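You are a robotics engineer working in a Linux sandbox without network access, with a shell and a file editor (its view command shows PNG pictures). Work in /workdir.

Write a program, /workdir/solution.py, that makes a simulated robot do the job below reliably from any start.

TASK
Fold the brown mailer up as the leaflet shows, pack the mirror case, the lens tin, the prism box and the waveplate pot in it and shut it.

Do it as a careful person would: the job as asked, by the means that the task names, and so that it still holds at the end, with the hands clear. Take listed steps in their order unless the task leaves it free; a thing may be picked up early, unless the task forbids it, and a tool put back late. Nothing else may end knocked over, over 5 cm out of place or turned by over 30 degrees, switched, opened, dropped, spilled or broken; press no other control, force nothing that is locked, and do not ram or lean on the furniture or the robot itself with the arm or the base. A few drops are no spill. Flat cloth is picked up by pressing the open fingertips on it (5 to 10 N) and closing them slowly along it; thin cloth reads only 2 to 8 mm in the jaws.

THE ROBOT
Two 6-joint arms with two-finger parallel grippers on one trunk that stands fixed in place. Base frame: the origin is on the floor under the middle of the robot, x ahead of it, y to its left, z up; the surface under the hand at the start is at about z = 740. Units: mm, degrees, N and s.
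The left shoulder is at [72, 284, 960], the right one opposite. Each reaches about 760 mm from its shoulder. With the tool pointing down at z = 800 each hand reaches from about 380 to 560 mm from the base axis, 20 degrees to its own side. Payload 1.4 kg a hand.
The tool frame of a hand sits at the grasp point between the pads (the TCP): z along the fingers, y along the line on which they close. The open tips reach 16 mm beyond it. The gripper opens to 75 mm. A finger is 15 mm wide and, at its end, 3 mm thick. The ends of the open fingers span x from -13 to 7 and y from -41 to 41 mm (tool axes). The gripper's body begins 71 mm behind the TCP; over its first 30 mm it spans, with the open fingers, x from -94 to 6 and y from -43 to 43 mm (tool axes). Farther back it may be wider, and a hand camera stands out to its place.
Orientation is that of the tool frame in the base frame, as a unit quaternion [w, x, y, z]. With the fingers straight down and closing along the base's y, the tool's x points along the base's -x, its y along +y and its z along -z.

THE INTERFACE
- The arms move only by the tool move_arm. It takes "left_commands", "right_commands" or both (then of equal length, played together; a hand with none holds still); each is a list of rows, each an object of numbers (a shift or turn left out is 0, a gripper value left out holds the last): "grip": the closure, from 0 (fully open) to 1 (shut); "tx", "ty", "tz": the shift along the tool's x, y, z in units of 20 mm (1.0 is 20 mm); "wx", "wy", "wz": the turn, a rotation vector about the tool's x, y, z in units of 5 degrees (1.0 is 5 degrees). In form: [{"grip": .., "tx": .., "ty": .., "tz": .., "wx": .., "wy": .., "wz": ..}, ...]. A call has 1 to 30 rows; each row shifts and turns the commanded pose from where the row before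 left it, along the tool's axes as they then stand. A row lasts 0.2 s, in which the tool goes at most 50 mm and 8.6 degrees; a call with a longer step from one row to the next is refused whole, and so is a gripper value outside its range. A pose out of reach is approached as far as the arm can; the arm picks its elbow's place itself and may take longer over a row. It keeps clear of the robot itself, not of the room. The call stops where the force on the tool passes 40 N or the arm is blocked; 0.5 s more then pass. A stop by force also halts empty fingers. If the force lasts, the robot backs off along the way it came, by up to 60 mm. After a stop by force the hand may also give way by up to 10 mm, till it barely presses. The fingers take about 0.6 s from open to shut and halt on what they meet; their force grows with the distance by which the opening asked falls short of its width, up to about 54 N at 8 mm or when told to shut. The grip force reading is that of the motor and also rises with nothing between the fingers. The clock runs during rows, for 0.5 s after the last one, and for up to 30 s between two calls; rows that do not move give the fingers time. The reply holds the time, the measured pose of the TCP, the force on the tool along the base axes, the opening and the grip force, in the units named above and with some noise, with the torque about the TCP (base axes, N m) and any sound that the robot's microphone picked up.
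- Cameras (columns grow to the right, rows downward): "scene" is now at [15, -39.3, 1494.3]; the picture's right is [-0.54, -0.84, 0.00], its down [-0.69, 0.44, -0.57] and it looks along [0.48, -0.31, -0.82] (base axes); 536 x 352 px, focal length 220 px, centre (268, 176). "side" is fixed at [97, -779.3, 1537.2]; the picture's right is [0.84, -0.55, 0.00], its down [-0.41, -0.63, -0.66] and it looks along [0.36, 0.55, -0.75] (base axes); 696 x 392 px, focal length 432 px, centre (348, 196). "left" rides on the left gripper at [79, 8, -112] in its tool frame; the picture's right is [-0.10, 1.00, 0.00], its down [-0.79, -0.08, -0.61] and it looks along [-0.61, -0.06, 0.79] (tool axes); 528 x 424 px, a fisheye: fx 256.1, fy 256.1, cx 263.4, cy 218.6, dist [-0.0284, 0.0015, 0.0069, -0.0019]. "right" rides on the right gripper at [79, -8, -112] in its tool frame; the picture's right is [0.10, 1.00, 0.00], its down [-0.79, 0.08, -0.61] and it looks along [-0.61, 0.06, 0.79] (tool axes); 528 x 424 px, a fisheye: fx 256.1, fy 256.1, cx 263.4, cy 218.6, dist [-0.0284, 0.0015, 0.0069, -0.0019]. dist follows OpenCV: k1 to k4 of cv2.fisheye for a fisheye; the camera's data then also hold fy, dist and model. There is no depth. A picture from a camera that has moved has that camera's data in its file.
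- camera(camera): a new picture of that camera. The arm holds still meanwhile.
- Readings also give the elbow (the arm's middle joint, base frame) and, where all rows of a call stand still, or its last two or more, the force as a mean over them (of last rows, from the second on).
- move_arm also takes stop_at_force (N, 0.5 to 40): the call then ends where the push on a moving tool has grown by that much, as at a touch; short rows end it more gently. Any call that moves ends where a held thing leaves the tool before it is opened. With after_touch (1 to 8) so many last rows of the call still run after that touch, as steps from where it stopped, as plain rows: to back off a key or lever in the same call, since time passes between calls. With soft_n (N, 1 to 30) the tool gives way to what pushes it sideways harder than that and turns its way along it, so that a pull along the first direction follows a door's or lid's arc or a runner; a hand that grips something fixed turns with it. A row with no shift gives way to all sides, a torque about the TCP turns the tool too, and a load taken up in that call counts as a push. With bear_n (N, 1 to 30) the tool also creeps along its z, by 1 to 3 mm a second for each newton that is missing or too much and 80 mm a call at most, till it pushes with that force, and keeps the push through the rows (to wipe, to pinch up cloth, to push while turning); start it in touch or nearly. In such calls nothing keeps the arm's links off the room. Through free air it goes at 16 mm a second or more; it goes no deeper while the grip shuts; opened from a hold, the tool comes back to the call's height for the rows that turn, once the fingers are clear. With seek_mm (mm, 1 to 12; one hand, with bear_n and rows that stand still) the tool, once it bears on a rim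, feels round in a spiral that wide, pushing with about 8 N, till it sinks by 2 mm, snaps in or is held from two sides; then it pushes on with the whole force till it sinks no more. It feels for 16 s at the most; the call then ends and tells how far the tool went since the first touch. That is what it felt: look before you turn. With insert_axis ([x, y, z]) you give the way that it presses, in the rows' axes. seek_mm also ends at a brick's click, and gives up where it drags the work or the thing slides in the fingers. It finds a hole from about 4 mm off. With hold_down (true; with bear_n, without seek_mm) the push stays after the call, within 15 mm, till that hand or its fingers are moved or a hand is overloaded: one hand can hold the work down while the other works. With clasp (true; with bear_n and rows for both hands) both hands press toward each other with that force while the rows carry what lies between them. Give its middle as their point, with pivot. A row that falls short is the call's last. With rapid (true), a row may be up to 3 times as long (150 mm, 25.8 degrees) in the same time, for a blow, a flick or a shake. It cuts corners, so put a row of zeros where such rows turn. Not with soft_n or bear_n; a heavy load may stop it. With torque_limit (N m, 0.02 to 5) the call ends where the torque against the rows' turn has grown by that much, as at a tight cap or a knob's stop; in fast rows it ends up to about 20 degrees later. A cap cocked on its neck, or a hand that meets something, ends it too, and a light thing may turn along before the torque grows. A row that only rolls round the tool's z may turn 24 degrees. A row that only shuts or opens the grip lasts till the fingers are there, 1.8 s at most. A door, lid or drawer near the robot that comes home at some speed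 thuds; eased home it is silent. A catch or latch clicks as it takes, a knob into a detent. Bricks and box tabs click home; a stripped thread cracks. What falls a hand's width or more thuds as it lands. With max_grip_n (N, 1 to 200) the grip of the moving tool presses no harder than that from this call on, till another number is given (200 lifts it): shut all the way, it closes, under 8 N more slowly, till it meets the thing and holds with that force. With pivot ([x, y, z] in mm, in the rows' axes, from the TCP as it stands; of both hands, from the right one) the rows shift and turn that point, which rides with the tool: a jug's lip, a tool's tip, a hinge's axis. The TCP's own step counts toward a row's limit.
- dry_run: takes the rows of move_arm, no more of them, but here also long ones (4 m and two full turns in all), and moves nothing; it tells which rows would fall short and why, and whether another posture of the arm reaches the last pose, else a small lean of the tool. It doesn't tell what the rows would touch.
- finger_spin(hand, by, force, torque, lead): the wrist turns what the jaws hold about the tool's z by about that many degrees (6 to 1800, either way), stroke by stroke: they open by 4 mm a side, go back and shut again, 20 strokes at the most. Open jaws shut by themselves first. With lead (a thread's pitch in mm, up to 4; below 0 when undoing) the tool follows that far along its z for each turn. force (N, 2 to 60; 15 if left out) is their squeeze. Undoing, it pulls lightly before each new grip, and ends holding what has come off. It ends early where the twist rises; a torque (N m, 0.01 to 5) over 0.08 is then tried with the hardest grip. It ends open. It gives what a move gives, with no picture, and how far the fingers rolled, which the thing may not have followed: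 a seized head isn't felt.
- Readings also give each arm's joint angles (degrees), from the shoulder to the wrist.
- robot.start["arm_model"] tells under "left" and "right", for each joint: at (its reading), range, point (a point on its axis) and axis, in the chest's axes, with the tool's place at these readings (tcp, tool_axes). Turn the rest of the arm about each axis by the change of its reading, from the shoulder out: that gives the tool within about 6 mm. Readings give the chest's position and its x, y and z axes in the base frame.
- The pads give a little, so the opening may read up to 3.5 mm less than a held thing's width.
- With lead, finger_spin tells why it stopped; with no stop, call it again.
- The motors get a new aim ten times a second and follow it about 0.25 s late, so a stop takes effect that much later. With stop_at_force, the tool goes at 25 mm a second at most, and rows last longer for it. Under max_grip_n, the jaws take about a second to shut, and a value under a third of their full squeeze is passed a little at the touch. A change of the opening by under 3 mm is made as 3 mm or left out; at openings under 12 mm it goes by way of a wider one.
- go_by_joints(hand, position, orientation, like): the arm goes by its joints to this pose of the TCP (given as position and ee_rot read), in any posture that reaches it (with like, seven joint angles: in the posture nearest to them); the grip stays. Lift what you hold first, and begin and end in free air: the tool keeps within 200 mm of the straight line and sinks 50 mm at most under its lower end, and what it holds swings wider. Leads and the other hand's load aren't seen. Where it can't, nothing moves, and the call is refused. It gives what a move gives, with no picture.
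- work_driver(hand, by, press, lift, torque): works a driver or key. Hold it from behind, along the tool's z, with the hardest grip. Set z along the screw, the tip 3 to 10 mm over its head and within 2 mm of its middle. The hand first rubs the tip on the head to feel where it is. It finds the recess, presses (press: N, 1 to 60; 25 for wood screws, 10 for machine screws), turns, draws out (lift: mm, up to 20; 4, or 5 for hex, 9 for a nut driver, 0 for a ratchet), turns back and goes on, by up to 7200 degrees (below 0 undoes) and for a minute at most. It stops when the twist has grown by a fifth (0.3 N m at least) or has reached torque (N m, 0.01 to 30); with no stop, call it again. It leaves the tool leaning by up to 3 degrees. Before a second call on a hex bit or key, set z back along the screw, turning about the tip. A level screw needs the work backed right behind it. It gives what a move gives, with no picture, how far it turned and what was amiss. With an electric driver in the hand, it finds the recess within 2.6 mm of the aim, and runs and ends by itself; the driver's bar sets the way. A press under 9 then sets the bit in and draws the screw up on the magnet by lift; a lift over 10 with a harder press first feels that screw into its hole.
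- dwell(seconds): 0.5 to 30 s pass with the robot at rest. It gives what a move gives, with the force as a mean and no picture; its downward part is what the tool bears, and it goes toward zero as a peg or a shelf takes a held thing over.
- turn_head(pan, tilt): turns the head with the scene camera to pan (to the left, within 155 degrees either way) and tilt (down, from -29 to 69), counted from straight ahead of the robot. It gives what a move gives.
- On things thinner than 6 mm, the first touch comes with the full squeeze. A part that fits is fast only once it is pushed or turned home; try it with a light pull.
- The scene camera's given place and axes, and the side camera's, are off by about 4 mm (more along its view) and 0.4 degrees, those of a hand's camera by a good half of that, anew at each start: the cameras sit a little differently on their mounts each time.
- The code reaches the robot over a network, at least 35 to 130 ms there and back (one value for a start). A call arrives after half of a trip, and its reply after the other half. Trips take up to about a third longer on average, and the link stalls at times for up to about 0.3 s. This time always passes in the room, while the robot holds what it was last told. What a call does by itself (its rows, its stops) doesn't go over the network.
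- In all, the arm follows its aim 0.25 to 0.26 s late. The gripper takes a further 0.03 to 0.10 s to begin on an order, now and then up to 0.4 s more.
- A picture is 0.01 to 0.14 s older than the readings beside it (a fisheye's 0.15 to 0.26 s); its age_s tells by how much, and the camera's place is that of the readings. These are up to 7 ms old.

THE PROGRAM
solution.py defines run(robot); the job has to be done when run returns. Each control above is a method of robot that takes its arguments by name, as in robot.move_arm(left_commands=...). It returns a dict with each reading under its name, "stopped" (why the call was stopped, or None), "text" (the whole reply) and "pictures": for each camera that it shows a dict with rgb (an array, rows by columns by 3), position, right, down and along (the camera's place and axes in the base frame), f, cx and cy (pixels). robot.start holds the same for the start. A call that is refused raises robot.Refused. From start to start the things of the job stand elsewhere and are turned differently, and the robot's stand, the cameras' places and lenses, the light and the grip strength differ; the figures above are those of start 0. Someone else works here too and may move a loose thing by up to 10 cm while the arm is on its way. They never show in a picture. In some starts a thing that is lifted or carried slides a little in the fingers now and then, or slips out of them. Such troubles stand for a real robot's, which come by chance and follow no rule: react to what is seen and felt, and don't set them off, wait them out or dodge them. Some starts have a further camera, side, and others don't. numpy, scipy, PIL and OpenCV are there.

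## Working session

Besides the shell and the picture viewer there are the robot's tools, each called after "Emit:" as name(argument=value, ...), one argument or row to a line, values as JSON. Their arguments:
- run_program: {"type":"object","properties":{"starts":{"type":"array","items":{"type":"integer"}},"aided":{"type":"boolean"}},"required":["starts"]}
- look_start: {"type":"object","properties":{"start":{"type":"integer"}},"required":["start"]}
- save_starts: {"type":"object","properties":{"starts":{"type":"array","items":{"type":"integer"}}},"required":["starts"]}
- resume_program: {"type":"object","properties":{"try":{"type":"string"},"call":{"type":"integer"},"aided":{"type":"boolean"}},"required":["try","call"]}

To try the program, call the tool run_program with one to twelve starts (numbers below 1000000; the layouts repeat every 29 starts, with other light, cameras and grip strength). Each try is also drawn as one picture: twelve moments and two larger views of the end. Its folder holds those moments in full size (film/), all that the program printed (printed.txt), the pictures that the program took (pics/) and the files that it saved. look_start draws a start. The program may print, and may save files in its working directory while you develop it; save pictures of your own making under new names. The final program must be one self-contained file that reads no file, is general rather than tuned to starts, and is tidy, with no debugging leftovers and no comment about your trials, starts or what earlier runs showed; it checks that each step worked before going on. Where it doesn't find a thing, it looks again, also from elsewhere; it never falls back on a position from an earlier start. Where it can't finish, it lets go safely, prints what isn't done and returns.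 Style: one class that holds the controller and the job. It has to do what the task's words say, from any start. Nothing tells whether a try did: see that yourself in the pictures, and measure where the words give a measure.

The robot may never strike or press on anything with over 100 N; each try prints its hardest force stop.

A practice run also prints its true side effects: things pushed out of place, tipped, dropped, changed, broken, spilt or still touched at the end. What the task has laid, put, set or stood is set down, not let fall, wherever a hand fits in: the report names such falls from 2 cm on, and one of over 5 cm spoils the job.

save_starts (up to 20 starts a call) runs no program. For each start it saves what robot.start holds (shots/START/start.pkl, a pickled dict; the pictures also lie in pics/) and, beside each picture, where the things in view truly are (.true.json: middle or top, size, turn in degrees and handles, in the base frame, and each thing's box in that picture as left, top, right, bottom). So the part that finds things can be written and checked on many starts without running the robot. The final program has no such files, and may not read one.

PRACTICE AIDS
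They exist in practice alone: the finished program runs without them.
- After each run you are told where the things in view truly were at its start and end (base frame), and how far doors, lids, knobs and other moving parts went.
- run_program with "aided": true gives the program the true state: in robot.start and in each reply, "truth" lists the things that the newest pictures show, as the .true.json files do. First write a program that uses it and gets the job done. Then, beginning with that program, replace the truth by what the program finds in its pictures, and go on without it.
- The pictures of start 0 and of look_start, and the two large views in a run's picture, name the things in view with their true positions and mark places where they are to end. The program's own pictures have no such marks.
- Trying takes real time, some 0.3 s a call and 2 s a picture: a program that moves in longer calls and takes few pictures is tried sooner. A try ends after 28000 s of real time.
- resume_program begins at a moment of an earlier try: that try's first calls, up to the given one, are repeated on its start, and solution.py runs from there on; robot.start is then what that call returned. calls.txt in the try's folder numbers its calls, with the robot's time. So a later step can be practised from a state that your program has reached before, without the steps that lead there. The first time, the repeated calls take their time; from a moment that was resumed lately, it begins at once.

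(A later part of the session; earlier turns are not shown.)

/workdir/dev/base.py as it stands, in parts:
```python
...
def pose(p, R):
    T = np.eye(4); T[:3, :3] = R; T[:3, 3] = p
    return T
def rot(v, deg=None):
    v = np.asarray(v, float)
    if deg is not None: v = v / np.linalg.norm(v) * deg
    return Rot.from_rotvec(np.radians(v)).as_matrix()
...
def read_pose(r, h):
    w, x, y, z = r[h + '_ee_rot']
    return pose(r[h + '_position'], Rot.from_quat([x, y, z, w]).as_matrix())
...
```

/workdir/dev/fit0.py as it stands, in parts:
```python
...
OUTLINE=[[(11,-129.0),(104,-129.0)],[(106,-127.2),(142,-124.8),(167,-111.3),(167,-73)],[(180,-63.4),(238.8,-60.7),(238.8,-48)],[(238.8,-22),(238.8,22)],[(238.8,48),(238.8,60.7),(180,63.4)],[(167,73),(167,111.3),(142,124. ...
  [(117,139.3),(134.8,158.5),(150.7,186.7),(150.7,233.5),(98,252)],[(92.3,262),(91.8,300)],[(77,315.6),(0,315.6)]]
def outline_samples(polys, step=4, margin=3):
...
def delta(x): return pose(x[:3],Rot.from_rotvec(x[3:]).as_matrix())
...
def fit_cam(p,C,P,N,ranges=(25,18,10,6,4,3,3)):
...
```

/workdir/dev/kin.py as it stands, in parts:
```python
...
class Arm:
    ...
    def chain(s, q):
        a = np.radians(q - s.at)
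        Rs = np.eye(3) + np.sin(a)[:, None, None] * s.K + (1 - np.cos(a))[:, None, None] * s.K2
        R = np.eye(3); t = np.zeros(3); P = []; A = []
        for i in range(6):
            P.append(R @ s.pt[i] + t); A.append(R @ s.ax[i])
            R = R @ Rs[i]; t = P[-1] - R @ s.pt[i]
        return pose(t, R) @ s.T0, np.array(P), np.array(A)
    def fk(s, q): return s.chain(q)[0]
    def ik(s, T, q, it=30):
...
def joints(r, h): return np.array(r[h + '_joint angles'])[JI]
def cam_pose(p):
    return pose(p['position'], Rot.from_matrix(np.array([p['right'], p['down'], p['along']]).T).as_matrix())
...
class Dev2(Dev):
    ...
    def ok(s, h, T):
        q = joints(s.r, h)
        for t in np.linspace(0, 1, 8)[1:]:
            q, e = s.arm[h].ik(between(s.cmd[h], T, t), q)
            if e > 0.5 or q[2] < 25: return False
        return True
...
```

```bash
cd /workdir; cat > tmp/an1.py <<'EOF'
import sys
for f in ('base','kin','fit0','ctl','box'): exec(open(f'/workdir/dev/{f}.py').read())
np.set_printoptions(precision=2)
P,N,I=outline_samples(OUTLINE)
out={}
for run,st in (('012_start7',7),('012_start14',14)):
    log=pickle.load(open(f'runs/{run}/log.pkl','rb'))
    start=pickle.load(open(f'shots/{st}/start.pkl','rb'))
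    arm={h:Arm(start,h) for h in ('left','right')}
    dq={h:None for h in arm}
    for tag,r in log:
        if not tag.startswith('pic'): continue
        h=tag.split()[1]
        if h not in arm: continue
        T={t['name']:t for t in r['truth']}; m=T.get('brown mailer')
        if m is None: continue
        M=pose([m['centre'][0],m['centre'][1],743],rot([0,0,m['yaw']]))
        p=r['pictures'][h]; A=arm[h]
        q=A.ik(read_pose(r,h),joints(r,h))[0]
        mount=np.linalg.inv(read_pose(r,h))@cam_pose(p)
        d=np.zeros(6) if dq[h] is None else dq[h]
        try: C,res,ok,E,mm=fit_cam(p,np.linalg.inv(M)@A.fk(q+d)@mount,P,N)
        except Exception as e: print('fail'); continue
        o=A.ik(M@C@np.linalg.inv(mount),q)[0]-q
        if dq[h] is None: dq[h]=o
        print(run,tag,ok.sum(),round(np.median(abs(res)),2),'q',q.round(0),'dq',o,m['centre'],m['yaw'])
        out.setdefault((st,h),[]).append(dict(tag=tag,q=q,C=C,M=M,mount=mount,n=ok.sum(),res=np.median(abs(res)),E=E,mm=mm,PP=P[ok],p={k:v for k,v in p.items() if k!='rgb'},F=r[h+'_contact_force']))
pickle.dump(out,open('tmp/cal.pkl','wb'))
EOF
python3 tmp/an1.py
```

```text
012_start7 pic right  249 0.11 q [ 16.  19. 103.  67.  88.  15.] dq [-0.12  0.76 -1.36  1.36  0.91  4.25] [325.0, -87.0, 741.0] -95.0
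012_start7 pic right  205 0.09 q [ 30.  24. 106.  49.  89.  -4.] dq [-0.6   0.4  -0.66  1.4   1.06  3.87] [325.0, -87.0, 741.0] -95.0
012_start7 pic right  210 0.1 q [ 26.   8. 135.  21.  90.   1.] dq [-0.35  0.45 -0.58  1.36  0.88  3.61] [325.0, -87.0, 741.0] -95.0
012_start7 pic left  283 0.13 q [33. 29. 88. 71. 85. 33.] dq [ 1.38 -4.19  5.99 -8.04 -0.64  0.87] [325.0, -87.0, 741.0] -95.0
012_start7 pic left  185 0.12 q [43. 44. 74. 68. 91. 14.] dq [ 1.39 -3.72  6.45 -8.33 -0.75  0.96] [325.0, -87.0, 741.0] -95.0
012_start7 pic left  279 0.09 q [ 42.  26. 110.  36.  97.  22.] dq [ 2.09 -3.14  4.49 -6.66 -0.08  1.18] [325.0, -87.0, 741.0] -95.0
012_start7 pic right cal 223 0.09 q [ -2.  29. 108.  46.  73.   8.] dq [-0.12  0.46 -1.45  1.87  0.51  4.35] [325.0, -87.0, 741.0] -95.0
012_start7 pic right cal 210 0.12 q [ 27.  40.  77.  66.  77. -75.] dq [-0.8   0.2  -0.47  1.32  0.98  3.68] [325.0, -87.0, 741.0] -95.0
012_start7 pic right cal 210 0.12 q [ 17.  36.  97.  66.  82. -32.] dq [-0.22  0.34 -1.02  1.35  0.82  4.03] [325.0, -87.0, 741.0] -95.0
012_start7 pic right cal 225 0.11 q [ 54.  20. 106.  48. 108. -17.] dq [-0.66  0.33  0.37  0.81  1.36  3.48] [325.0, -87.0, 741.0] -95.0
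012_start7 pic right cal 212 0.11 q [ 27.  38.  87.  52. 112. -46.] dq [-0.29  0.19 -0.27  1.12  0.83  3.87] [325.0, -87.0, 741.0] -95.0
012_start7 pic right cal 210 0.1 q [ 43.  44.  69.  71. 104.  33.] dq [-0.49  1.25 -1.61  1.7   1.44  4.01] [325.0, -87.0, 741.0] -95.0
012_start7 pic right cal 238 0.1 q [ 46.  -1. 137.  31.  93. -51.] dq [-0.89  0.12  0.17  1.09  1.1   3.03] [325.0, -87.0, 741.0] -95.0
012_start7 pic right cal 224 0.1 q [37. 37. 78. 64. 94. -6.] dq [-0.16  0.57 -0.71  1.43  1.3   3.96] [325.0, -87.0, 741.0] -95.0
012_start7 pic right cal 250 0.11 q [ 19.  20. 110.  62.  94.   9.] dq [-0.15  0.76 -1.18  1.19  0.81  4.18] [325.0, -87.0, 741.0] -95.0
012_start7 pic right cal 238 0.1 q [ 45.  11. 115.  35.  92.  42.] dq [-0.44  0.7  -0.58  1.61  1.44  3.54] [325.0, -87.0, 741.0] -95.0
012_start7 pic right cal 187 0.11 q [ 39.  18. 114.  25.  74.  22.] dq [-0.26  0.4  -0.56  1.88  1.54  3.56] [325.0, -87.0, 741.0] -95.0
012_start7 pic right cal 223 0.09 q [ 12.  18. 112.  57.  73.  24.] dq [-0.17  0.79 -1.52  1.55  0.9   4.1 ] [325.0, -87.0, 741.0] -95.0
012_start7 pic right cal 199 0.1 q [ 31.  25. 102.  35.  89. -70.] dq [-0.81  0.09  0.13  1.15  0.75  3.4 ] [325.0, -87.0, 741.0] -95.0
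012_start7 pic right cal 175 0.09 q [ 38.  54.  61.  65. 100. -58.] dq [-0.75  0.07  0.17  0.84  1.01  3.6 ] [325.0, -87.0, 741.0] -95.0
012_start7 pic right load 194 0.06 q [ 34.  26. 124.  19.  87. -14.] dq [-0.65  0.19 -0.44  1.59  1.15  3.37] [325.0, -87.0, 741.0] -95.0
012_start7 pic right load 195 0.08 q [ 34.  28. 125.  17.  87. -14.] dq [-0.7   0.11 -0.44  1.65  1.14  3.3 ] [325.0, -87.0, 741.0] -95.0
012_start7 pic right load 194 0.07 q [ 34.  28. 125.  16.  87. -14.] dq [-0.68 -0.05 -0.45  1.78  1.16  3.31] [325.0, -87.0, 741.0] -95.0
012_start7 pic right load 194 0.08 q [ 34.  29. 124.  17.  87. -14.] dq [-0.68 -0.25 -0.5   2.01  1.19  3.32] [325.0, -87.0, 741.0] -95.0
012_start7 pic left cal 221 0.13 q [40. 66. 35. 80. 77. -9.] dq [  1.05  -9.53  15.17 -14.82  -0.34   1.31] [328.0, -90.0, 742.0] -94.0
012_start7 pic left cal 190 0.14 q [ 22.  44.  70.  83.  77. -35.] dq [  0.75  -6.51  10.64 -11.02  -1.37   0.99] [328.0, -90.0, 742.0] -94.0
012_start7 pic left cal 206 0.12 q [53. 54. 62. 78. 86. -9.] dq [ 1.82 -3.48  6.84 -9.4  -1.04  1.88] [328.0, -90.0, 742.0] -94.0
012_start7 pic left cal 128 0.09 q [ 26.  55.  49.  84. 106.  19.] dq [  0.74  -7.62  13.69 -11.24  -1.26   0.8 ] [328.0, -90.0, 742.0] -94.0
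012_start7 pic left cal 301 0.11 q [ 13.  33. 102.  46.  60.   6.] dq [ 0.41 -5.4   8.01 -9.46 -0.59  0.65] [328.0, -90.0, 742.0] -94.0
012_start7 pic left cal 215 0.12 q [ 46.  53.  67.  83. 100.  48.] dq [ 1.55 -3.57  6.7  -8.57 -1.44  1.75] [328.0, -90.0, 742.0] -94.0
012_start7 pic left cal 208 0.16 q [ 39.  38.  85.  60. 107. -24.] dq [ 1.93 -4.05  6.54 -7.41 -0.83  1.91] [328.0, -90.0, 742.0] -94.0
012_start7 pic left cal 136 0.09 q [ 19.  20. 105.  67.  74. -38.] dq [ 1.32 -5.67  6.96 -8.44 -1.19  1.49] [328.0, -90.0, 742.0] -94.0
012_start7 pic left cal 231 0.14 q [ 30.  32. 107.  33.  65. -11.] dq [ 1.2  -4.53  6.96 -9.45 -0.03  1.58] [328.0, -90.0, 742.0] -94.0
012_start7 pic left cal 235 0.11 q [22. 59. 61. 71. 62. 33.] dq [  0.47  -6.98  12.9  -12.9   -0.65   0.65] [328.0, -90.0, 742.0] -94.0
012_start7 pic left cal 209 0.11 q [35. 64. 31. 80. 91.  8.] dq [  0.94 -11.43  21.85 -15.84  -0.21   0.97] [328.0, -90.0, 742.0] -94.0
012_start7 pic left cal 129 0.27 q [ 29.  41.  91.  62.  81. -17.] dq [ 3.77 -9.09  3.32  3.27  6.76  2.99] [328.0, -90.0, 742.0] -94.0
012_start7 pic left cal 242 0.11 q [52. 32. 90. 52. 86. -2.] dq [ 2.3  -2.83  4.63 -7.44  0.13  2.16] [328.0, -90.0, 742.0] -94.0
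012_start7 pic left cal 264 0.11 q [ 20.  56.  52.  88.  66. -49.] dq [  0.4   -8.65  13.77 -13.39  -1.15   0.98] [328.0, -90.0, 742.0] -94.0
012_start7 pic left load 182 0.1 q [51. 52. 79. 45. 90. -3.] dq [ 1.69 -2.86  5.7  -8.27 -0.2   1.54] [328.0, -90.0, 742.0] -94.0
012_start7 pic left load 188 0.11 q [51. 53. 79. 44. 90. -3.] dq [ 1.64 -2.84  5.66 -8.26 -0.21  1.52] [328.0, -90.0, 741.0] -94.0
012_start7 pic left load 183 0.1 q [51. 53. 79. 44. 90. -3.] dq [ 1.65 -2.92  5.71 -8.26 -0.2   1.5 ] [328.0, -90.0, 741.0] -94.0
012_start7 pic left load 188 0.09 q [51. 53. 79. 44. 90. -3.] dq [ 1.61 -3.02  5.77 -8.29 -0.2   1.48] [328.0, -90.0, 741.0] -94.0
012_start14 pic right  217 0.11 q [ 17.  20. 103.  67.  87.  17.] dq [-0.16  1.23 -1.54  1.14 -0.71 -1.88] [361.0, -73.0, 741.0] -87.0
012_start14 pic right  214 0.13 q [ 32.  24. 105.  49.  91.   4.] dq [-0.37  1.   -1.14  1.37 -0.79 -2.09] [361.0, -73.0, 741.0] -87.0
012_start14 pic right  223 0.11 q [ 28.   8. 134.  21.  93.   9.] dq [-0.15  1.32 -1.25  1.27 -0.97 -2.3 ] [361.0, -73.0, 741.0] -87.0
012_start14 pic left  231 0.08 q [32. 29. 89. 70. 85. 32.] dq [-0.58  1.84 -1.71  0.24 -0.2  -2.2 ] [361.0, -73.0, 741.0] -87.0
012_start14 pic left  190 0.07 q [44. 37. 85. 58. 90. 16.] dq [-0.56  2.22 -2.63  1.21 -0.28 -2.09] [361.0, -73.0, 741.0] -87.0
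012_start14 pic left  221 0.1 q [ 43.  19. 119.  27.  96.  24.] dq [-0.34  1.98 -2.02  0.92 -0.35 -2.31] [361.0, -73.0, 741.0] -87.0
012_start14 pic right cal 249 0.08 q [ -1.  28. 109.  46.  75.  15.] dq [ 0.1   1.35 -2.2   1.87 -0.86 -1.66] [361.0, -73.0, 741.0] -87.0
012_start14 pic right cal 232 0.1 q [ 28.  40.  75.  67.  79. -68.] dq [-0.49  0.58 -0.75  1.54 -0.85 -2.18] [361.0, -73.0, 741.0] -87.0
012_start14 pic right cal 190 0.09 q [ 18.  36.  97.  66.  83. -25.] dq [ 0.02  1.07 -1.57  1.42 -0.86 -2.03] [361.0, -73.0, 741.0] -87.0
012_start14 pic right cal 236 0.11 q [ 54.  21. 106.  49. 109. -11.] dq [-0.5   0.8  -0.15  0.8  -0.84 -2.39] [361.0, -73.0, 741.0] -87.0
012_start14 pic right cal 219 0.09 q [ 28.  38.  86.  54. 113. -40.] dq [ 0.03  0.74 -0.67  1.15 -0.97 -2.03] [361.0, -73.0, 741.0] -87.0
012_start14 pic right cal 225 0.1 q [ 43.  45.  68.  71. 105.  40.] dq [-0.42  1.46 -1.84  1.56 -0.66 -2.15] [361.0, -73.0, 741.0] -87.0
012_start14 pic right cal 275 0.1 q [ 46.  -1. 137.  30.  94. -44.] dq [-0.6   0.69 -0.18  0.93 -0.9  -2.68] [361.0, -73.0, 741.0] -87.0
012_start14 pic right cal 232 0.09 q [38. 36. 77. 65. 96.  1.] dq [ 0.08  1.03 -1.17  1.5  -0.66 -1.97] [361.0, -73.0, 741.0] -87.0
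012_start14 pic right cal 251 0.1 q [ 20.  20. 110.  62.  96.  16.] dq [ 0.11  1.33 -1.45  0.91 -0.88 -1.93] [361.0, -73.0, 741.0] -87.0
012_start14 pic right cal 294 0.09 q [ 45.  11. 114.  34.  94.  49.] dq [-0.54  1.16 -1.07  1.46 -0.83 -2.49] [361.0, -73.0, 741.0] -87.0
012_start14 pic right cal 209 0.1 q [ 40.  18. 112.  26.  76.  28.] dq [-0.15  1.02 -1.26  1.95 -0.63 -2.38] [361.0, -73.0, 741.0] -87.0
012_start14 pic right cal 237 0.1 q [ 13.  17. 112.  57.  74.  31.] dq [ 0.11  1.51 -1.96  1.22 -0.71 -1.89] [361.0, -73.0, 741.0] -87.0
012_start14 pic right cal 240 0.1 q [ 31.  25. 102.  35.  91. -63.] dq [-0.48  0.68 -0.38  1.26 -0.92 -2.33] [361.0, -73.0, 741.0] -87.0
012_start14 pic right cal 221 0.09 q [ 38.  54.  61.  65. 102. -51.] dq [-0.43  0.52 -0.33  1.15 -0.81 -2.23] [361.0, -73.0, 741.0] -87.0
012_start14 pic right load 209 0.07 q [ 32.  32. 113.  24.  87. -18.] dq [-0.21  0.96 -1.24  1.73 -0.73 -2.31] [361.0, -73.0, 741.0] -87.0
012_start14 pic right load 196 0.07 q [ 32.  34. 113.  22.  87. -18.] dq [-0.18  1.   -1.29  1.76 -0.71 -2.31] [361.0, -73.0, 741.0] -87.0
012_start14 pic right load 196 0.08 q [ 32.  34. 113.  22.  87. -18.] dq [-0.24  0.85 -1.36  1.97 -0.72 -2.36] [361.0, -73.0, 741.0] -87.0
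012_start14 pic right load 196 0.1 q [ 32.  34. 113.  22.  87. -18.] dq [-0.23  0.7  -1.42  2.11 -0.71 -2.35] [361.0, -73.0, 741.0] -87.0
012_start14 pic left cal 231 0.1 q [41. 57. 49. 68. 77. -7.] dq [-0.12  3.9  -6.4   3.48  0.02 -2.4 ] [358.0, -70.0, 741.0] -88.0
012_start14 pic left cal 157 0.08 q [ 23.  38.  79.  74.  77. -33.] dq [ 0.66  1.87 -2.2   0.41 -0.06 -1.81] [358.0, -70.0, 741.0] -88.0
012_start14 pic left cal 214 0.11 q [54. 46. 73. 68. 86. -6.] dq [-0.31  2.51 -3.14  1.23 -0.12 -2.67] [358.0, -70.0, 741.0] -88.0
012_start14 pic left cal 140 0.06 q [ 27.  47.  61.  73. 106.  21.] dq [-0.11  2.79 -4.21  1.98 -0.46 -2.62] [358.0, -70.0, 741.0] -88.0
012_start14 pic left cal 266 0.08 q [ 14.  27. 110.  38.  60.   8.] dq [ 0.32  2.28 -2.74  1.33 -0.12 -2.37] [358.0, -70.0, 741.0] -88.0
012_start14 pic left cal 200 0.07 q [ 47.  45.  77.  73. 100.  51.] dq [-1.    1.9  -2.27  0.63 -0.12 -3.15] [358.0, -70.0, 741.0] -88.0
012_start14 pic left cal 185 0.09 q [ 40.  31.  95.  50. 107. -22.] dq [ 0.2   2.02 -2.12  0.8  -0.23 -2.32] [358.0, -70.0, 741.0] -88.0
012_start14 pic left cal 100 0.09 q [ 20.  14. 113.  59.  73. -36.] dq [ 0.82  1.84 -1.63 -0.12 -0.02 -1.72] [358.0, -70.0, 741.0] -88.0
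012_start14 pic left cal 263 0.09 q [ 31.  26. 115.  24.  65.  -9.] dq [-0.03  1.89 -2.55  1.49  0.01 -2.41] [358.0, -70.0, 741.0] -88.0
012_start14 pic left cal 195 0.08 q [23. 52. 70. 62. 62. 35.] dq [-0.04  2.92 -4.14  2.06 -0.15 -2.82] [358.0, -70.0, 741.0] -88.0
012_start14 pic left cal 210 0.09 q [36. 54. 44. 68. 90. 11.] dq [-0.26  4.59 -7.73  4.25 -0.31 -2.54] [358.0, -70.0, 741.0] -88.0
012_start14 pic left cal 121 0.23 q [ 30.  35.  99.  54.  81. -15.] dq [ 0.56  4.55 -5.95  3.82  0.41 -2.3 ] [358.0, -70.0, 741.0] -88.0
012_start14 pic left cal 246 0.08 q [53. 26. 99. 43. 86.  1.] dq [-0.44  2.1  -2.15  1.08 -0.29 -2.87] [358.0, -70.0, 741.0] -88.0
012_start14 pic left cal 266 0.11 q [ 20.  51.  58.  81.  65. -49.] dq [ 0.66  2.37 -3.82  1.55 -0.02 -1.76] [358.0, -70.0, 741.0] -88.0
012_start14 pic left load 211 0.07 q [49. 48. 83. 39. 90.  3.] dq [-0.31  2.36 -3.42  2.04 -0.29 -2.74] [358.0, -70.0, 741.0] -88.0
012_start14 pic left load 192 0.06 q [49. 49. 84. 36. 90.  3.] dq [-0.29  2.31 -3.41  2.11 -0.29 -2.79] [358.0, -70.0, 741.0] -88.0
012_start14 pic left load 190 0.06 q [48. 50. 84. 35. 90.  3.] dq [-0.24  2.22 -3.52  2.27 -0.3  -2.76] [358.0, -70.0, 741.0] -88.0
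012_start14 pic left load 190 0.04 q [49. 50. 84. 35. 90.  3.] dq [-0.25  2.03 -3.36  2.28 -0.3  -2.75] [358.0, -70.0, 741.0] -88.0
```

```bash
cd /workdir; cat > tmp/an2.py <<'EOF'
import sys
for f in ('base','kin','fit0','ctl','box'): exec(open(f'/workdir/dev/{f}.py').read())
np.set_printoptions(precision=2)
out=pickle.load(open('tmp/cal.pkl','rb'))
def grav(A,q):
    F,P,Ax=A.chain(q)
    pts=[(0.5*(P[1]+P[2]),1.2,2),(0.5*(P[2]+P[3]),1.0,3),(P[4],0.5,4),((F@[-20,0,-120,1])[:3],1.0,6)]
    t=np.zeros(6)
    for c,m,k in pts:
        t[:k]+=(np.cross(c-P[:k],[0,0,-9.81e-3*m])*Ax[:k]).sum(1)
    return t
def model(A,q,x,mount):
    qq=q+x['dq']+np.r_[0,x['c'],0,0]*grav(A,q)+x['g']*(q-A.at)/100
    F,P,Ax=A.chain(qq)
    F=F.copy()
    u=lambda v:v/np.linalg.norm(v)
    F[:3,3]+=x['l'][0]*u(P[2]-P[1])+x['l'][1]*u(P[3]-P[2])
    return delta(np.r_[x['b'][:3],np.radians(x['b'][3:])])@F@delta(np.r_[x['t'][:3],np.radians(x['t'][3:])])@mount
SZ=dict(dq=6,c=3,g=6,l=2,b=6,t=6,m=3)
PR=dict(dq=5,c=.3,g=1,l=5,b=np.array([3,3,3,.5,.5,.5]),t=np.array([4,4,4,2,2,2]),m=.4)
for key,obs in out.items():
    st,h=key; A=Arm(pickle.load(open(f'shots/{st}/start.pkl','rb')),h)
    obs=[o for o in obs if o['res']<0.2 and 'load' not in o['tag']]
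    if h=='left': obs=obs[3:]
    print(key,len(obs))
    for use in (['dq','m'],['dq','m','t'],['dq','m','c'],['dq','m','l'],['dq','m','b'],['dq','m','t','c'],['dq','m','t','l'],['dq','m','t','c','l'],['dq','m','t','c','l','b'],['dq','m','t','c','l','b','g']):
        def un(v):
            x={k:np.zeros(n) for k,n in SZ.items()}; i=0
            for k in use: x[k]=v[i:i+SZ[k]]; i+=SZ[k]
            return x
        def res(v,pr=True):
            x=un(v); R=[]
            for o in obs:
                M=o['M']@pose([x['m'][0],x['m'][1],0],rot([0,0,x['m'][2]]))
                D=np.linalg.inv(M@o['C']@np.linalg.inv(o['mount']))@model(A,o['q'],x,o['mount'])@np.linalg.inv(o['mount'])
                R.append(np.r_[D[:3,3]/0.4,np.degrees(Rot.from_matrix(D[:3,:3]).as_rotvec())/0.1])
            if not pr: return np.array(R)
            return np.r_[np.ravel(R),np.concatenate([x[k]/PR[k] for k in use])]
        s=least_squares(res,np.zeros(sum(SZ[k] for k in use)))
        R=res(s.x,False); x=un(s.x)
        print('  ',','.join(use),'pos %.2f ang %.2f'%(0.4*np.sqrt((R[:,:3]**2).sum(1).mean()),0.1*np.sqrt((R[:,3:]**2).sum(1).mean())),{k:x[k] for k in use} if len(use) in (2,4,7) or use[-1]=='t' else '')
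EOF
python3 tmp/an2.py | sed 's/array//g'
```

```text
(7, 'right') 17
   dq,m pos 2.86 ang 0.51 {'dq': ([-0.66, -0.11,  0.27,  1.07,  0.97,  4.23]), 'm': ([ 1.81, -2.04, -0.63])}
   dq,m,t pos 1.71 ang 0.46 {'dq': ([-1.08,  0.19,  0.49,  0.66,  0.89,  3.91]), 'm': ([ 2.42, -2.73, -0.81]), 't': ([ 0.81,  3.1 , -2.85,  0.18, -0.17,  0.03])}
   dq,m,c pos 2.26 ang 0.40 
   dq,m,l pos 2.78 ang 0.51 
   dq,m,b pos 2.13 ang 0.28 
   dq,m,t,c pos 1.42 ang 0.35 {'dq': ([-0.97,  0.27, -1.47,  0.92,  0.86,  3.67]), 'm': ([ 2.2 , -2.42, -0.5 ]), 't': ([ 1.  ,  2.61, -1.35,  0.22, -0.07,  0.08]), 'c': ([-0.02,  0.36,  0.48])}
   dq,m,t,l pos 1.73 ang 0.46 {'dq': ([-1.08,  0.15,  0.52,  0.69,  0.88,  3.9 ]), 'm': ([ 2.31, -2.61, -0.8 ]), 't': ([ 0.86,  3.11, -2.99,  0.19, -0.18,  0.03]), 'l': ([-0.14,  0.5 ])}
   dq,m,t,c,l pos 1.44 ang 0.35 
   dq,m,t,c,l,b pos 0.85 ang 0.18 
   dq,m,t,c,l,b,g pos 0.83 ang 0.16 {'dq': ([-3.01,  1.01, -0.13,  0.69,  0.3 ,  3.76]), 'm': ([ 0.01, -0.23, -0.88]), 't': ([ 0.61,  2.37, -2.01,  0.17, -0.15,  0.15]), 'c': ([-0.06,  0.14,  0.19]), 'l': ([-0.3 , -0.15]), 'b': ([12.89, -0.77, -3.51, -0.15, -1.16,  1.8 ]), 'g': ([-0.09,  0.71, -0.38, -0.99, -0.37, -0.04])}
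(7, 'left') 13
   dq,m pos 5.36 ang 0.85 {'dq': ([ 1.39, -1.39,  1.93, -6.55, -0.84, -1.84]), 'm': ([ 4.99,  4.48, -3.26])}
   dq,m,t pos 5.18 ang 0.81 {'dq': ([ 1.25, -1.12,  2.05, -6.62, -1.46, -1.71]), 'm': ([ 4.68,  4.21, -3.1 ]), 't': ([ 0.09,  0.55, -2.33, -0.77, -0.29,  0.17])}
   dq,m,c pos 5.19 ang 0.81 
   dq,m,l pos 5.35 ang 0.85 
   dq,m,b pos 4.98 ang 0.85 
   dq,m,t,c pos 5.03 ang 0.75 {'dq': ([ 1.25,  0.27,  0.56, -6.11, -1.51, -1.81]), 'm': ([ 5.08,  4.54, -3.2 ]), 't': ([-0.06,  0.55, -1.83, -0.85, -0.38,  0.19]), 'c': ([-0.11,  0.21,  0.74])}
   dq,m,t,l pos 5.02 ang 0.80 {'dq': ([ 1.08, -1.02,  1.88, -6.81, -1.44, -1.45]), 'm': ([ 2.22,  2.2 , -2.8 ]), 't': ([-1.74, -0.18, -6.19, -0.73, -0.1 ,  0.27]), 'l': ([-6.47, -2.67])}
   dq,m,t,c,l pos 4.97 ang 0.68 
   dq,m,t,c,l,b pos 4.67 ang 0.68 
   dq,m,t,c,l,b,g pos 4.44 ang 0.62 {'dq': ([-0.2 , -2.39,  1.9 , -4.84, -2.11, -1.52]), 'm': ([-0.05,  0.08, -0.76]), 't': ([-2.22,  1.48, -1.39, -0.9 , -0.18, -0.04]), 'c': ([ 0.6 , -0.61,  1.31]), 'l': ([ 2.45, -5.1 ]), 'b': ([-4.6 , -2.33, -5.02, -0.03, -0.93,  0.62]), 'g': ([-0.36, -8.31,  0.76,  1.27, -1.14,  0.18])}
(14, 'right') 17
   dq,m pos 2.72 ang 0.38 {'dq': ([-0.34,  0.58, -0.41,  1.12, -0.85, -1.59]), 'm': ([ 1.04, -1.71, -0.64])}
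   dq,m,t pos 1.50 ang 0.34 {'dq': ([-0.74,  0.55, -0.12,  0.92, -0.76, -1.08]), 'm': ([ 1.38, -2.27, -0.85]), 't': ([-0.31,  3.03, -1.09, -0.04, -0.13, -0.75])}
   dq,m,c pos 2.31 ang 0.26 
   dq,m,l pos 2.65 ang 0.38 
   dq,m,b pos 2.44 ang 0.29 
   dq,m,t,c pos 1.22 ang 0.23 {'dq': ([-0.67,  0.79, -1.76,  1.16, -0.77, -1.27]), 'm': ([ 1.1 , -1.8 , -0.61]), 't': ([-0.14,  2.7 ,  0.17, -0.03, -0.06, -0.72]), 'c': ([-0.03,  0.28,  0.44])}
   dq,m,t,l pos 1.43 ang 0.33 {'dq': ([-0.74,  0.47, -0.14,  1.04, -0.78, -1.12]), 'm': ([ 1.28, -2.11, -0.82]), 't': ([-0.15,  2.99, -2.13, -0.02, -0.14, -0.75]), 'l': ([-1.34,  1.33])}
   dq,m,t,c,l pos 1.22 ang 0.23 
   dq,m,t,c,l,b pos 0.98 ang 0.19 
   dq,m,t,c,l,b,g pos 0.96 ang 0.18 {'dq': ([-1.34,  0.48, -0.27,  1.37, -1.11, -1.24]), 'm': ([-0.05, -0.1 , -0.63]), 't': ([-0.18,  2.53, -1.06, -0.02, -0.09, -0.68]), 'c': ([-0.04,  0.04,  0.35]), 'l': ([-0.1 ,  0.67]), 'b': ([ 6.03, -2.31, -4.96, -0.19, -0.42,  0.79]), 'g': ([-0.26,  0.32, -0.66, -0.83, -0.51, -0.07])}
(14, 'left') 13
   dq,m pos 2.67 ang 0.37 {'dq': ([-0.22,  0.93, -0.59,  0.27, -0.17, -2.29]), 'm': ([-3.93, -3.  ,  0.36])}
   dq,m,t pos 1.71 ang 0.29 {'dq': ([-0.25,  0.31,  0.22, -0.11, -0.39, -1.99]), 'm': ([-1.81, -1.42,  0.4 ]), 't': ([-4.68,  0.24,  1.2 , -0.25,  0.3 ,  0.27])}
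   dq,m,c pos 2.66 ang 0.30 
   dq,m,l pos 2.72 ang 0.36 
   dq,m,b pos 2.29 ang 0.36 
   dq,m,t,c pos 1.43 ang 0.20 {'dq': ([-0.22,  0.36, -1.28, -0.08, -0.34, -2.01]), 'm': ([-1.87, -1.46,  0.38]), 't': ([-5.16,  0.44,  1.7 , -0.22,  0.28,  0.24]), 'c': ([-0.02,  0.35,  0.61])}
   dq,m,t,l pos 1.60 ang 0.29 {'dq': ([-0.28,  0.31,  0.17, -0.1 , -0.38, -1.94]), 'm': ([-2.25, -1.75,  0.44]), 't': ([-4.99,  0.04,  0.37, -0.25,  0.33,  0.3 ]), 'l': ([-1.47, -0.24])}
   dq,m,t,c,l pos 1.40 ang 0.20 
   dq,m,t,c,l,b pos 0.84 ang 0.21 
   dq,m,t,c,l,b,g pos 0.76 ang 0.15 {'dq': ([-0.92, -0.36, -0.71,  0.37, -0.5 , -2.04]), 'm': ([-0.02, -0.07,  0.34]), 't': ([-5.01,  0.19,  0.46, -0.1 ,  0.19,  0.29]), 'c': ([0.01, 0.23, 0.4 ]), 'l': ([-1.3 , -0.13]), 'b': ([ 3.91, -1.1 , -4.14,  0.1 , -0.21, -0.59]), 'g': ([-0.78,  0.22, -0.14, -0.7 , -0.83,  0.01])}
```

```bash
cd /workdir; ls runs/004_start4/pics | grep png | tail -8; python3 - <<'EOF'
import cv2,glob,numpy as np
f=sorted(glob.glob('/workdir/runs/004_start4/pics/*.png'))[-6:]
im=[cv2.resize(cv2.imread(x),(660,530),interpolation=cv2.INTER_CUBIC) for x in f]
im=[(255*(i/255.)**0.6).astype(np.uint8) for i in im]
cv2.imwrite('/workdir/tmp/a.png',np.vstack([np.hstack(im[:3]),np.hstack(im[3:])]))
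EOF
```

```text
068_left.png
071_left.png
075_left.png
079_left.png
080_right.png
082_left.png
083_side.png
087_left.png
```

View /workdir/tmp/a.png

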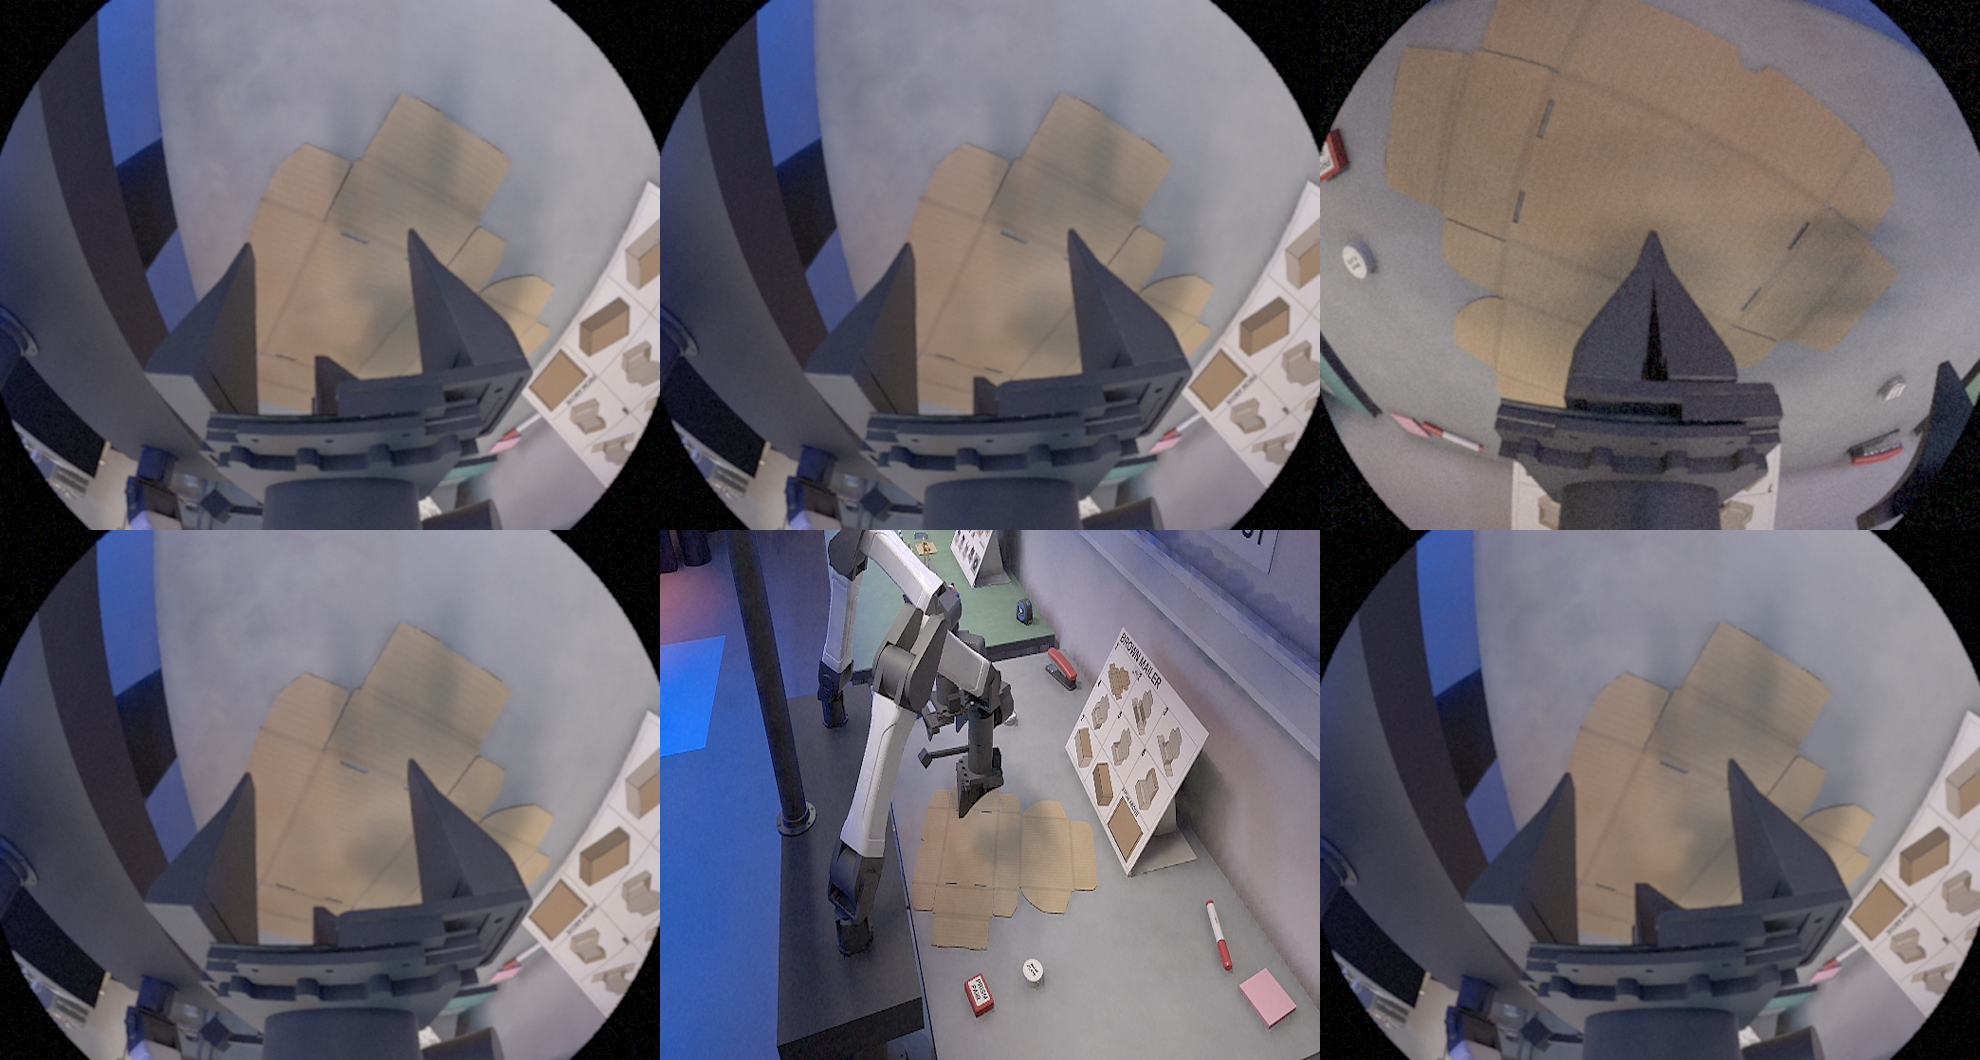

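```bash
cd /workdir; cat > tmp/an3.py <<'EOF'
src=open('tmp/an2.py').read().split('for key,obs')[0]; exec(src)
for key,obs in out.items():
    st,h=key; A=Arm(pickle.load(open(f'shots/{st}/start.pkl','rb')),h)
    obs=[o for o in obs if o['res']<0.2 and 'load' not in o['tag']]
    if h=='left': obs=obs[3:]
    if key not in ((7,'left'),(7,'right')): continue
    use=['dq','m','t','c','b']
    def un(v):
        x={k:np.zeros(n) for k,n in SZ.items()}; i=0
        for k in use: x[k]=v[i:i+SZ[k]]; i+=SZ[k]
        return x
    def res(v,pr=True):
        x=un(v); R=[]
        for o in obs:
            M=o['M']@pose([x['m'][0],x['m'][1],0],rot([0,0,x['m'][2]]))
            Tt=M@o['C']@np.linalg.inv(o['mount']); Tm=model(A,o['q'],x,o['mount'])@np.linalg.inv(o['mount'])
            R.append(np.r_[(Tm[:3,3]-Tt[:3,3])/0.4,np.degrees(Rot.from_matrix(Tm[:3,:3]@Tt[:3,:3].T).as_rotvec())/0.1])
        if not pr: return np.array(R)
        return np.r_[np.ravel(R),np.concatenate([x[k]/PR[k] for k in use])]
    s=least_squares(res,np.zeros(sum(SZ[k] for k in use)),loss='soft_l1',f_scale=2)
    R=res(s.x,False); x=un(s.x); print(key,{k:x[k] for k in use})
    for o,r in zip(obs,R): print(o['q'].round(0),r[:3]*.4,r[3:]*.1,o['M'][:2,3],o['n'],round(o['res'],2),grav(A,o['q']).round(1))
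EOF
python3 tmp/an3.py | sed 's/array//g'
```

```text
(7, 'right') {'dq': ([-2.07,  0.78,  0.12,  0.96,  0.29,  3.78]), 'm': ([-0.01, -0.1 , -0.55]), 't': ([ 0.67,  2.46, -2.  ,  0.18, -0.15,  0.11]), 'c': ([0.01, 0.06, 0.53]), 'b': ([17.68, -1.27, -3.1 , -0.12, -1.19,  1.15])}
[ 16.  19. 103.  67.  88.  15.] [-0.24  0.08 -0.13] [0.02 0.1  0.02] [325. -87.] 249 0.11 [ 0.   7.   4.4 -0.3  0.1  0. ]
[ 30.  24. 106.  49.  89.  -4.] [-0.11  1.09 -0.12] [-0.04 -0.1   0.18] [325. -87.] 205 0.09 [ 0.   7.7  4.4 -0.  -0.  -0. ]
[ 26.   8. 135.  21.  90.   1.] [-0.19 -0.47  0.01] [-0.13 -0.07 -0.2 ] [325. -87.] 210 0.1 [0.  5.4 4.2 0.4 0.  0. ]
[ -2.  29. 108.  46.  73.   8.] [ 0.13  0.23 -0.29] [-0.   -0.17  0.16] [325. -87.] 223 0.09 [ 0.   7.9  4.  -0.1  0.2 -0.1]
[ 27.  40.  77.  66.  77. -75.] [-0.54  0.3  -0.33] [0.07 0.14 0.11] [325. -87.] 210 0.12 [ 0.  10.1  4.9  0.1 -0.1 -0. ]
[ 17.  36.  97.  66.  82. -32.] [ 0.41 -0.99  0.32] [ 0.04 -0.07 -0.2 ] [325. -87.] 210 0.12 [ 0.   8.5  3.8 -0.5 -0.1 -0.1]
[ 54.  20. 106.  48. 108. -17.] [-0.05  1.32  0.23] [ 0.09 -0.15  0.01] [325. -87.] 225 0.11 [ 0.   7.5  4.7  0.1 -0.2  0.1]
[ 27.  38.  87.  52. 112. -46.] [ 0.57 -1.55 -0.17] [-0.13 -0.   -0.01] [325. -87.] 212 0.11 [ 0.   9.7  4.7  0.1 -0.3  0.1]
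[ 43.  44.  69.  71. 104.  33.] [-0.54  0.73  0.14] [-0.02  0.08  0.13] [325. -87.] 210 0.1 [ 0.  10.4  4.7 -0.1  0.   0.1]
[ 46.  -1. 137.  31.  93. -51.] [-0.37 -0.58 -0.46] [ 0.05  0.01 -0.16] [325. -87.] 238 0.1 [ 0.   4.5  4.6  0.4 -0.2  0. ]
[37. 37. 78. 64. 94. -6.] [ 1.03 -0.67 -0.22] [ 0.06 -0.01 -0.13] [325. -87.] 224 0.1 [ 0.   9.7  4.9  0.  -0.1  0. ]
[ 19.  20. 110.  62.  94.   9.] [-0.29 -0.38  0.42] [-0.11  0.01 -0.01] [325. -87.] 250 0.11 [ 0.   6.8  4.1 -0.4  0.   0. ]
[ 45.  11. 115.  35.  92.  42.] [0.19 0.76 0.07] [0.03 0.07 0.  ] [325. -87.] 238 0.1 [ 0.   6.6  5.1  0.5  0.1 -0. ]
[ 39.  18. 114.  25.  74.  22.] [ 0.86 -0.42  0.2 ] [ 0.2   0.15 -0.06] [325. -87.] 187 0.11 [ 0.   7.4  5.   0.6  0.2 -0.1]
[ 12.  18. 112.  57.  73.  24.] [-0.17 -0.09  0.22] [ 0.05  0.05 -0.08] [325. -87.] 223 0.09 [ 0.   6.7  4.3 -0.2  0.2 -0.1]
[ 31.  25. 102.  35.  89. -70.] [-0.29  0.13 -0.09] [-0.04  0.01  0.1 ] [325. -87.] 199 0.1 [ 0.   8.5  5.1  0.6 -0.2  0.1]
[ 38.  54.  61.  65. 100. -58.] [0.04 0.49 0.24] [-0.11  0.03  0.1 ] [325. -87.] 175 0.09 [ 0.  11.4  4.9  0.1 -0.3  0. ]
(7, 'left') {'dq': ([-0.08,  0.43, -0.63, -5.62, -1.68, -1.34]), 'm': ([-0.  ,  0.08, -0.52]), 't': ([-1.23,  0.74, -0.96, -0.37, -0.21,  0.07]), 'c': ([0.01, 0.18, 0.77]), 'b': ([-6.26,  0.13, -2.12,  0.19, -0.86,  0.83])}
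[40. 66. 35. 80. 77. -9.] [ -8.31   5.99 -12.66] [ 1.78  2.2  -0.17] [328. -90.] 221 0.13 [ 0.  12.2  4.9 -0.1  0.1 -0.1]
[ 22.  44.  70.  83.  77. -35.] [ 0.91 -0.59  0.06] [-0.13 -0.1   0.03] [328. -90.] 190 0.14 [ 0.  10.   4.4 -0.5 -0.  -0.1]
[53. 54. 62. 78. 86. -9.] [ 0.14 -0.86  0.59] [-0.08 -0.1   0.07] [328. -90.] 206 0.12 [ 0.  10.9  4.4 -0.4 -0.  -0. ]
[ 26.  55.  49.  84. 106.  19.] [1.5  0.44 0.99] [ 0.38 -0.28  0.02] [328. -90.] 128 0.09 [ 0.  11.3  4.7 -0.2 -0.1  0.1]
[ 13.  33. 102.  46.  60.   6.] [-0.01  0.7  -0.2 ] [-0.21 -0.15  0.11] [328. -90.] 301 0.11 [ 0.   8.5  4.2 -0.1  0.3 -0.1]
[ 46.  53.  67.  83. 100.  48.] [-1.37 -0.47  0.2 ] [ 0.1   0.12 -0.04] [328. -90.] 215 0.12 [ 0.  10.6  4.2 -0.6  0.1  0.1]
[ 39.  38.  85.  60. 107. -24.] [ 1.45  0.37 -0.15] [ 0.13 -0.16  0.06] [328. -90.] 208 0.16 [ 0.   9.5  4.6 -0.1 -0.2  0.1]
[ 19.  20. 105.  67.  74. -38.] [-0.23  0.01 -0.27] [-0.12 -0.02  0.14] [328. -90.] 136 0.09 [ 0.   7.1  4.3 -0.3 -0.  -0.1]
[ 30.  32. 107.  33.  65. -11.] [-1.16 -1.1  -0.44] [-0.06  0.01 -0.19] [328. -90.] 231 0.14 [ 0.   8.5  4.3  0.2  0.1 -0.1]
[22. 59. 61. 71. 62. 33.] [0.7  0.28 0.72] [-0.18  0.23  0.14] [328. -90.] 235 0.11 [ 0.  11.4  4.5 -0.3  0.3 -0.1]
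[35. 64. 31. 80. 91.  8.] [ 3.33 -3.08  1.58] [-0.   -0.08 -0.17] [328. -90.] 209 0.11 [ 0.  12.2  5.   0.1  0.  -0. ]
[52. 32. 90. 52. 86. -2.] [-0.22  0.04  0.01] [ 0.06 -0.06 -0.03] [328. -90.] 242 0.11 [ 0.   9.1  4.8  0.1  0.  -0. ]
[ 20.  56.  52.  88.  66. -49.] [-3.94  0.7  -5.02] [ 0.06  0.96 -0.05] [328. -90.] 264 0.11 [ 0.  11.2  4.6 -0.4  0.  -0.1]
```

```bash
cd /workdir; find runs -name fr.pkl; cat > tmp/an4.py <<'EOF'
import glob
for f in ('base','kin','fit0','ctl','box'): exec(open(f'/workdir/dev/{f}.py').read())
np.set_printoptions(precision=2)
f=glob.glob('runs/*/fr.pkl')[0]
out=pickle.load(open(f,'rb'))
A=Arm(pickle.load(open('shots/7/start.pkl','rb')),'right')
X=[];Y=[]
for q,qr,F,n,still in out:
    T,P,Ax=A.chain(qr); J=np.r_[np.cross(Ax,T[:3,3]-P).T/1000,Ax.T]
    X.append(np.linalg.inv(J.T)[:3]*np.radians(q-qr)); Y.append(-np.array(F))
X=np.vstack(X);Y=np.concatenate(Y)
k,res,_,_=np.linalg.lstsq(X,Y,rcond=None); print(k,np.std(X@k-Y),np.std(Y))
EOF
python3 tmp/an4.py; head -c 1500 runs/012_start7/calls.txt; echo; grep -n "52\|54\|56\|58" runs/012_start7/calls.txt | head -8 | cut -c1-400
```

```text
runs/007_start7/fr.pkl
[ 7.55 11.3  15.16 -1.36 17.39 -0.05] 0.7430207351287051 0.7986630417898325
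1 2.8 s move_arm
2 2.9 s camera
3 5.0 s move_arm
4 6.1 s dwell
5 6.1 s camera
6 7.9 s move_arm
7 9.0 s dwell
8 9.0 s camera
9 10.5 s move_arm
10 11.5 s dwell
11 11.5 s camera
12 14.0 s move_arm
13 16.7 s move_arm
14 17.8 s dwell
15 17.8 s camera
16 19.6 s move_arm
17 20.7 s dwell
18 20.9 s camera
19 22.4 s move_arm
20 23.5 s dwell
21 23.5 s camera
22 26.8 s move_arm
23 29.3 s move_arm
24 29.4 s camera
25 34.1 s move_arm
26 34.2 s camera
27 37.1 s move_arm
28 37.2 s camera
29 39.8 s move_arm
30 39.8 s camera
31 42.0 s move_arm
32 42.0 s camera
33 45.2 s move_arm
34 45.2 s camera
35 49.2 s move_arm
36 49.2 s camera
37 52.0 s move_arm
38 52.1 s camera
39 54.2 s move_arm
40 54.3 s camera
41 56.4 s move_arm
42 56.6 s camera
43 58.4 s move_arm
44 58.5 s camera
45 60.8 s move_arm
46 60.9 s camera
47 65.8 s move_arm
48 65.9 s camera
49 67.7 s move_arm
50 67.8 s camera
51 70.8 s move_arm
52 72.3 s move_arm
53 72.4 s camera
54 73.9 s move_arm
55 74.0 s camera
56 75.5 s move_arm
57 75.6 s camera
58 77.2 s move_arm
59 77.2 s camera
60 78.6 s move_arm
61 81.3 s move_arm
62 85.3 s move_arm
63 85.3 s camera
64 87.5 s move_arm
65 87.6 s camera
66 89.7 s move_arm
67 89.8 s camera
68 92.8 s move_arm
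69 92.8 s camera
70 95.4 s move_arm
71 95.4 s camera
72 98.2 s move_arm
73 98.2 s camera
74 101.4 s move_arm
75 101.5 s camera
76 103.6 s move_arm
77 103.7 s camera
78 105.7 s move_arm
79 105.7 s camera
80 108.9 s move_arm
81 108.9 s camera
82 111.7 s move_arm
83 111.8 s camera
84 114.0 s move_arm

37:37 52.0 s move_arm
38:38 52.1 s camera
39:39 54.2 s move_arm
40:40 54.3 s camera
41:41 56.4 s move_arm
42:42 56.6 s camera
43:43 58.4 s move_arm
44:44 58.5 s camera
```

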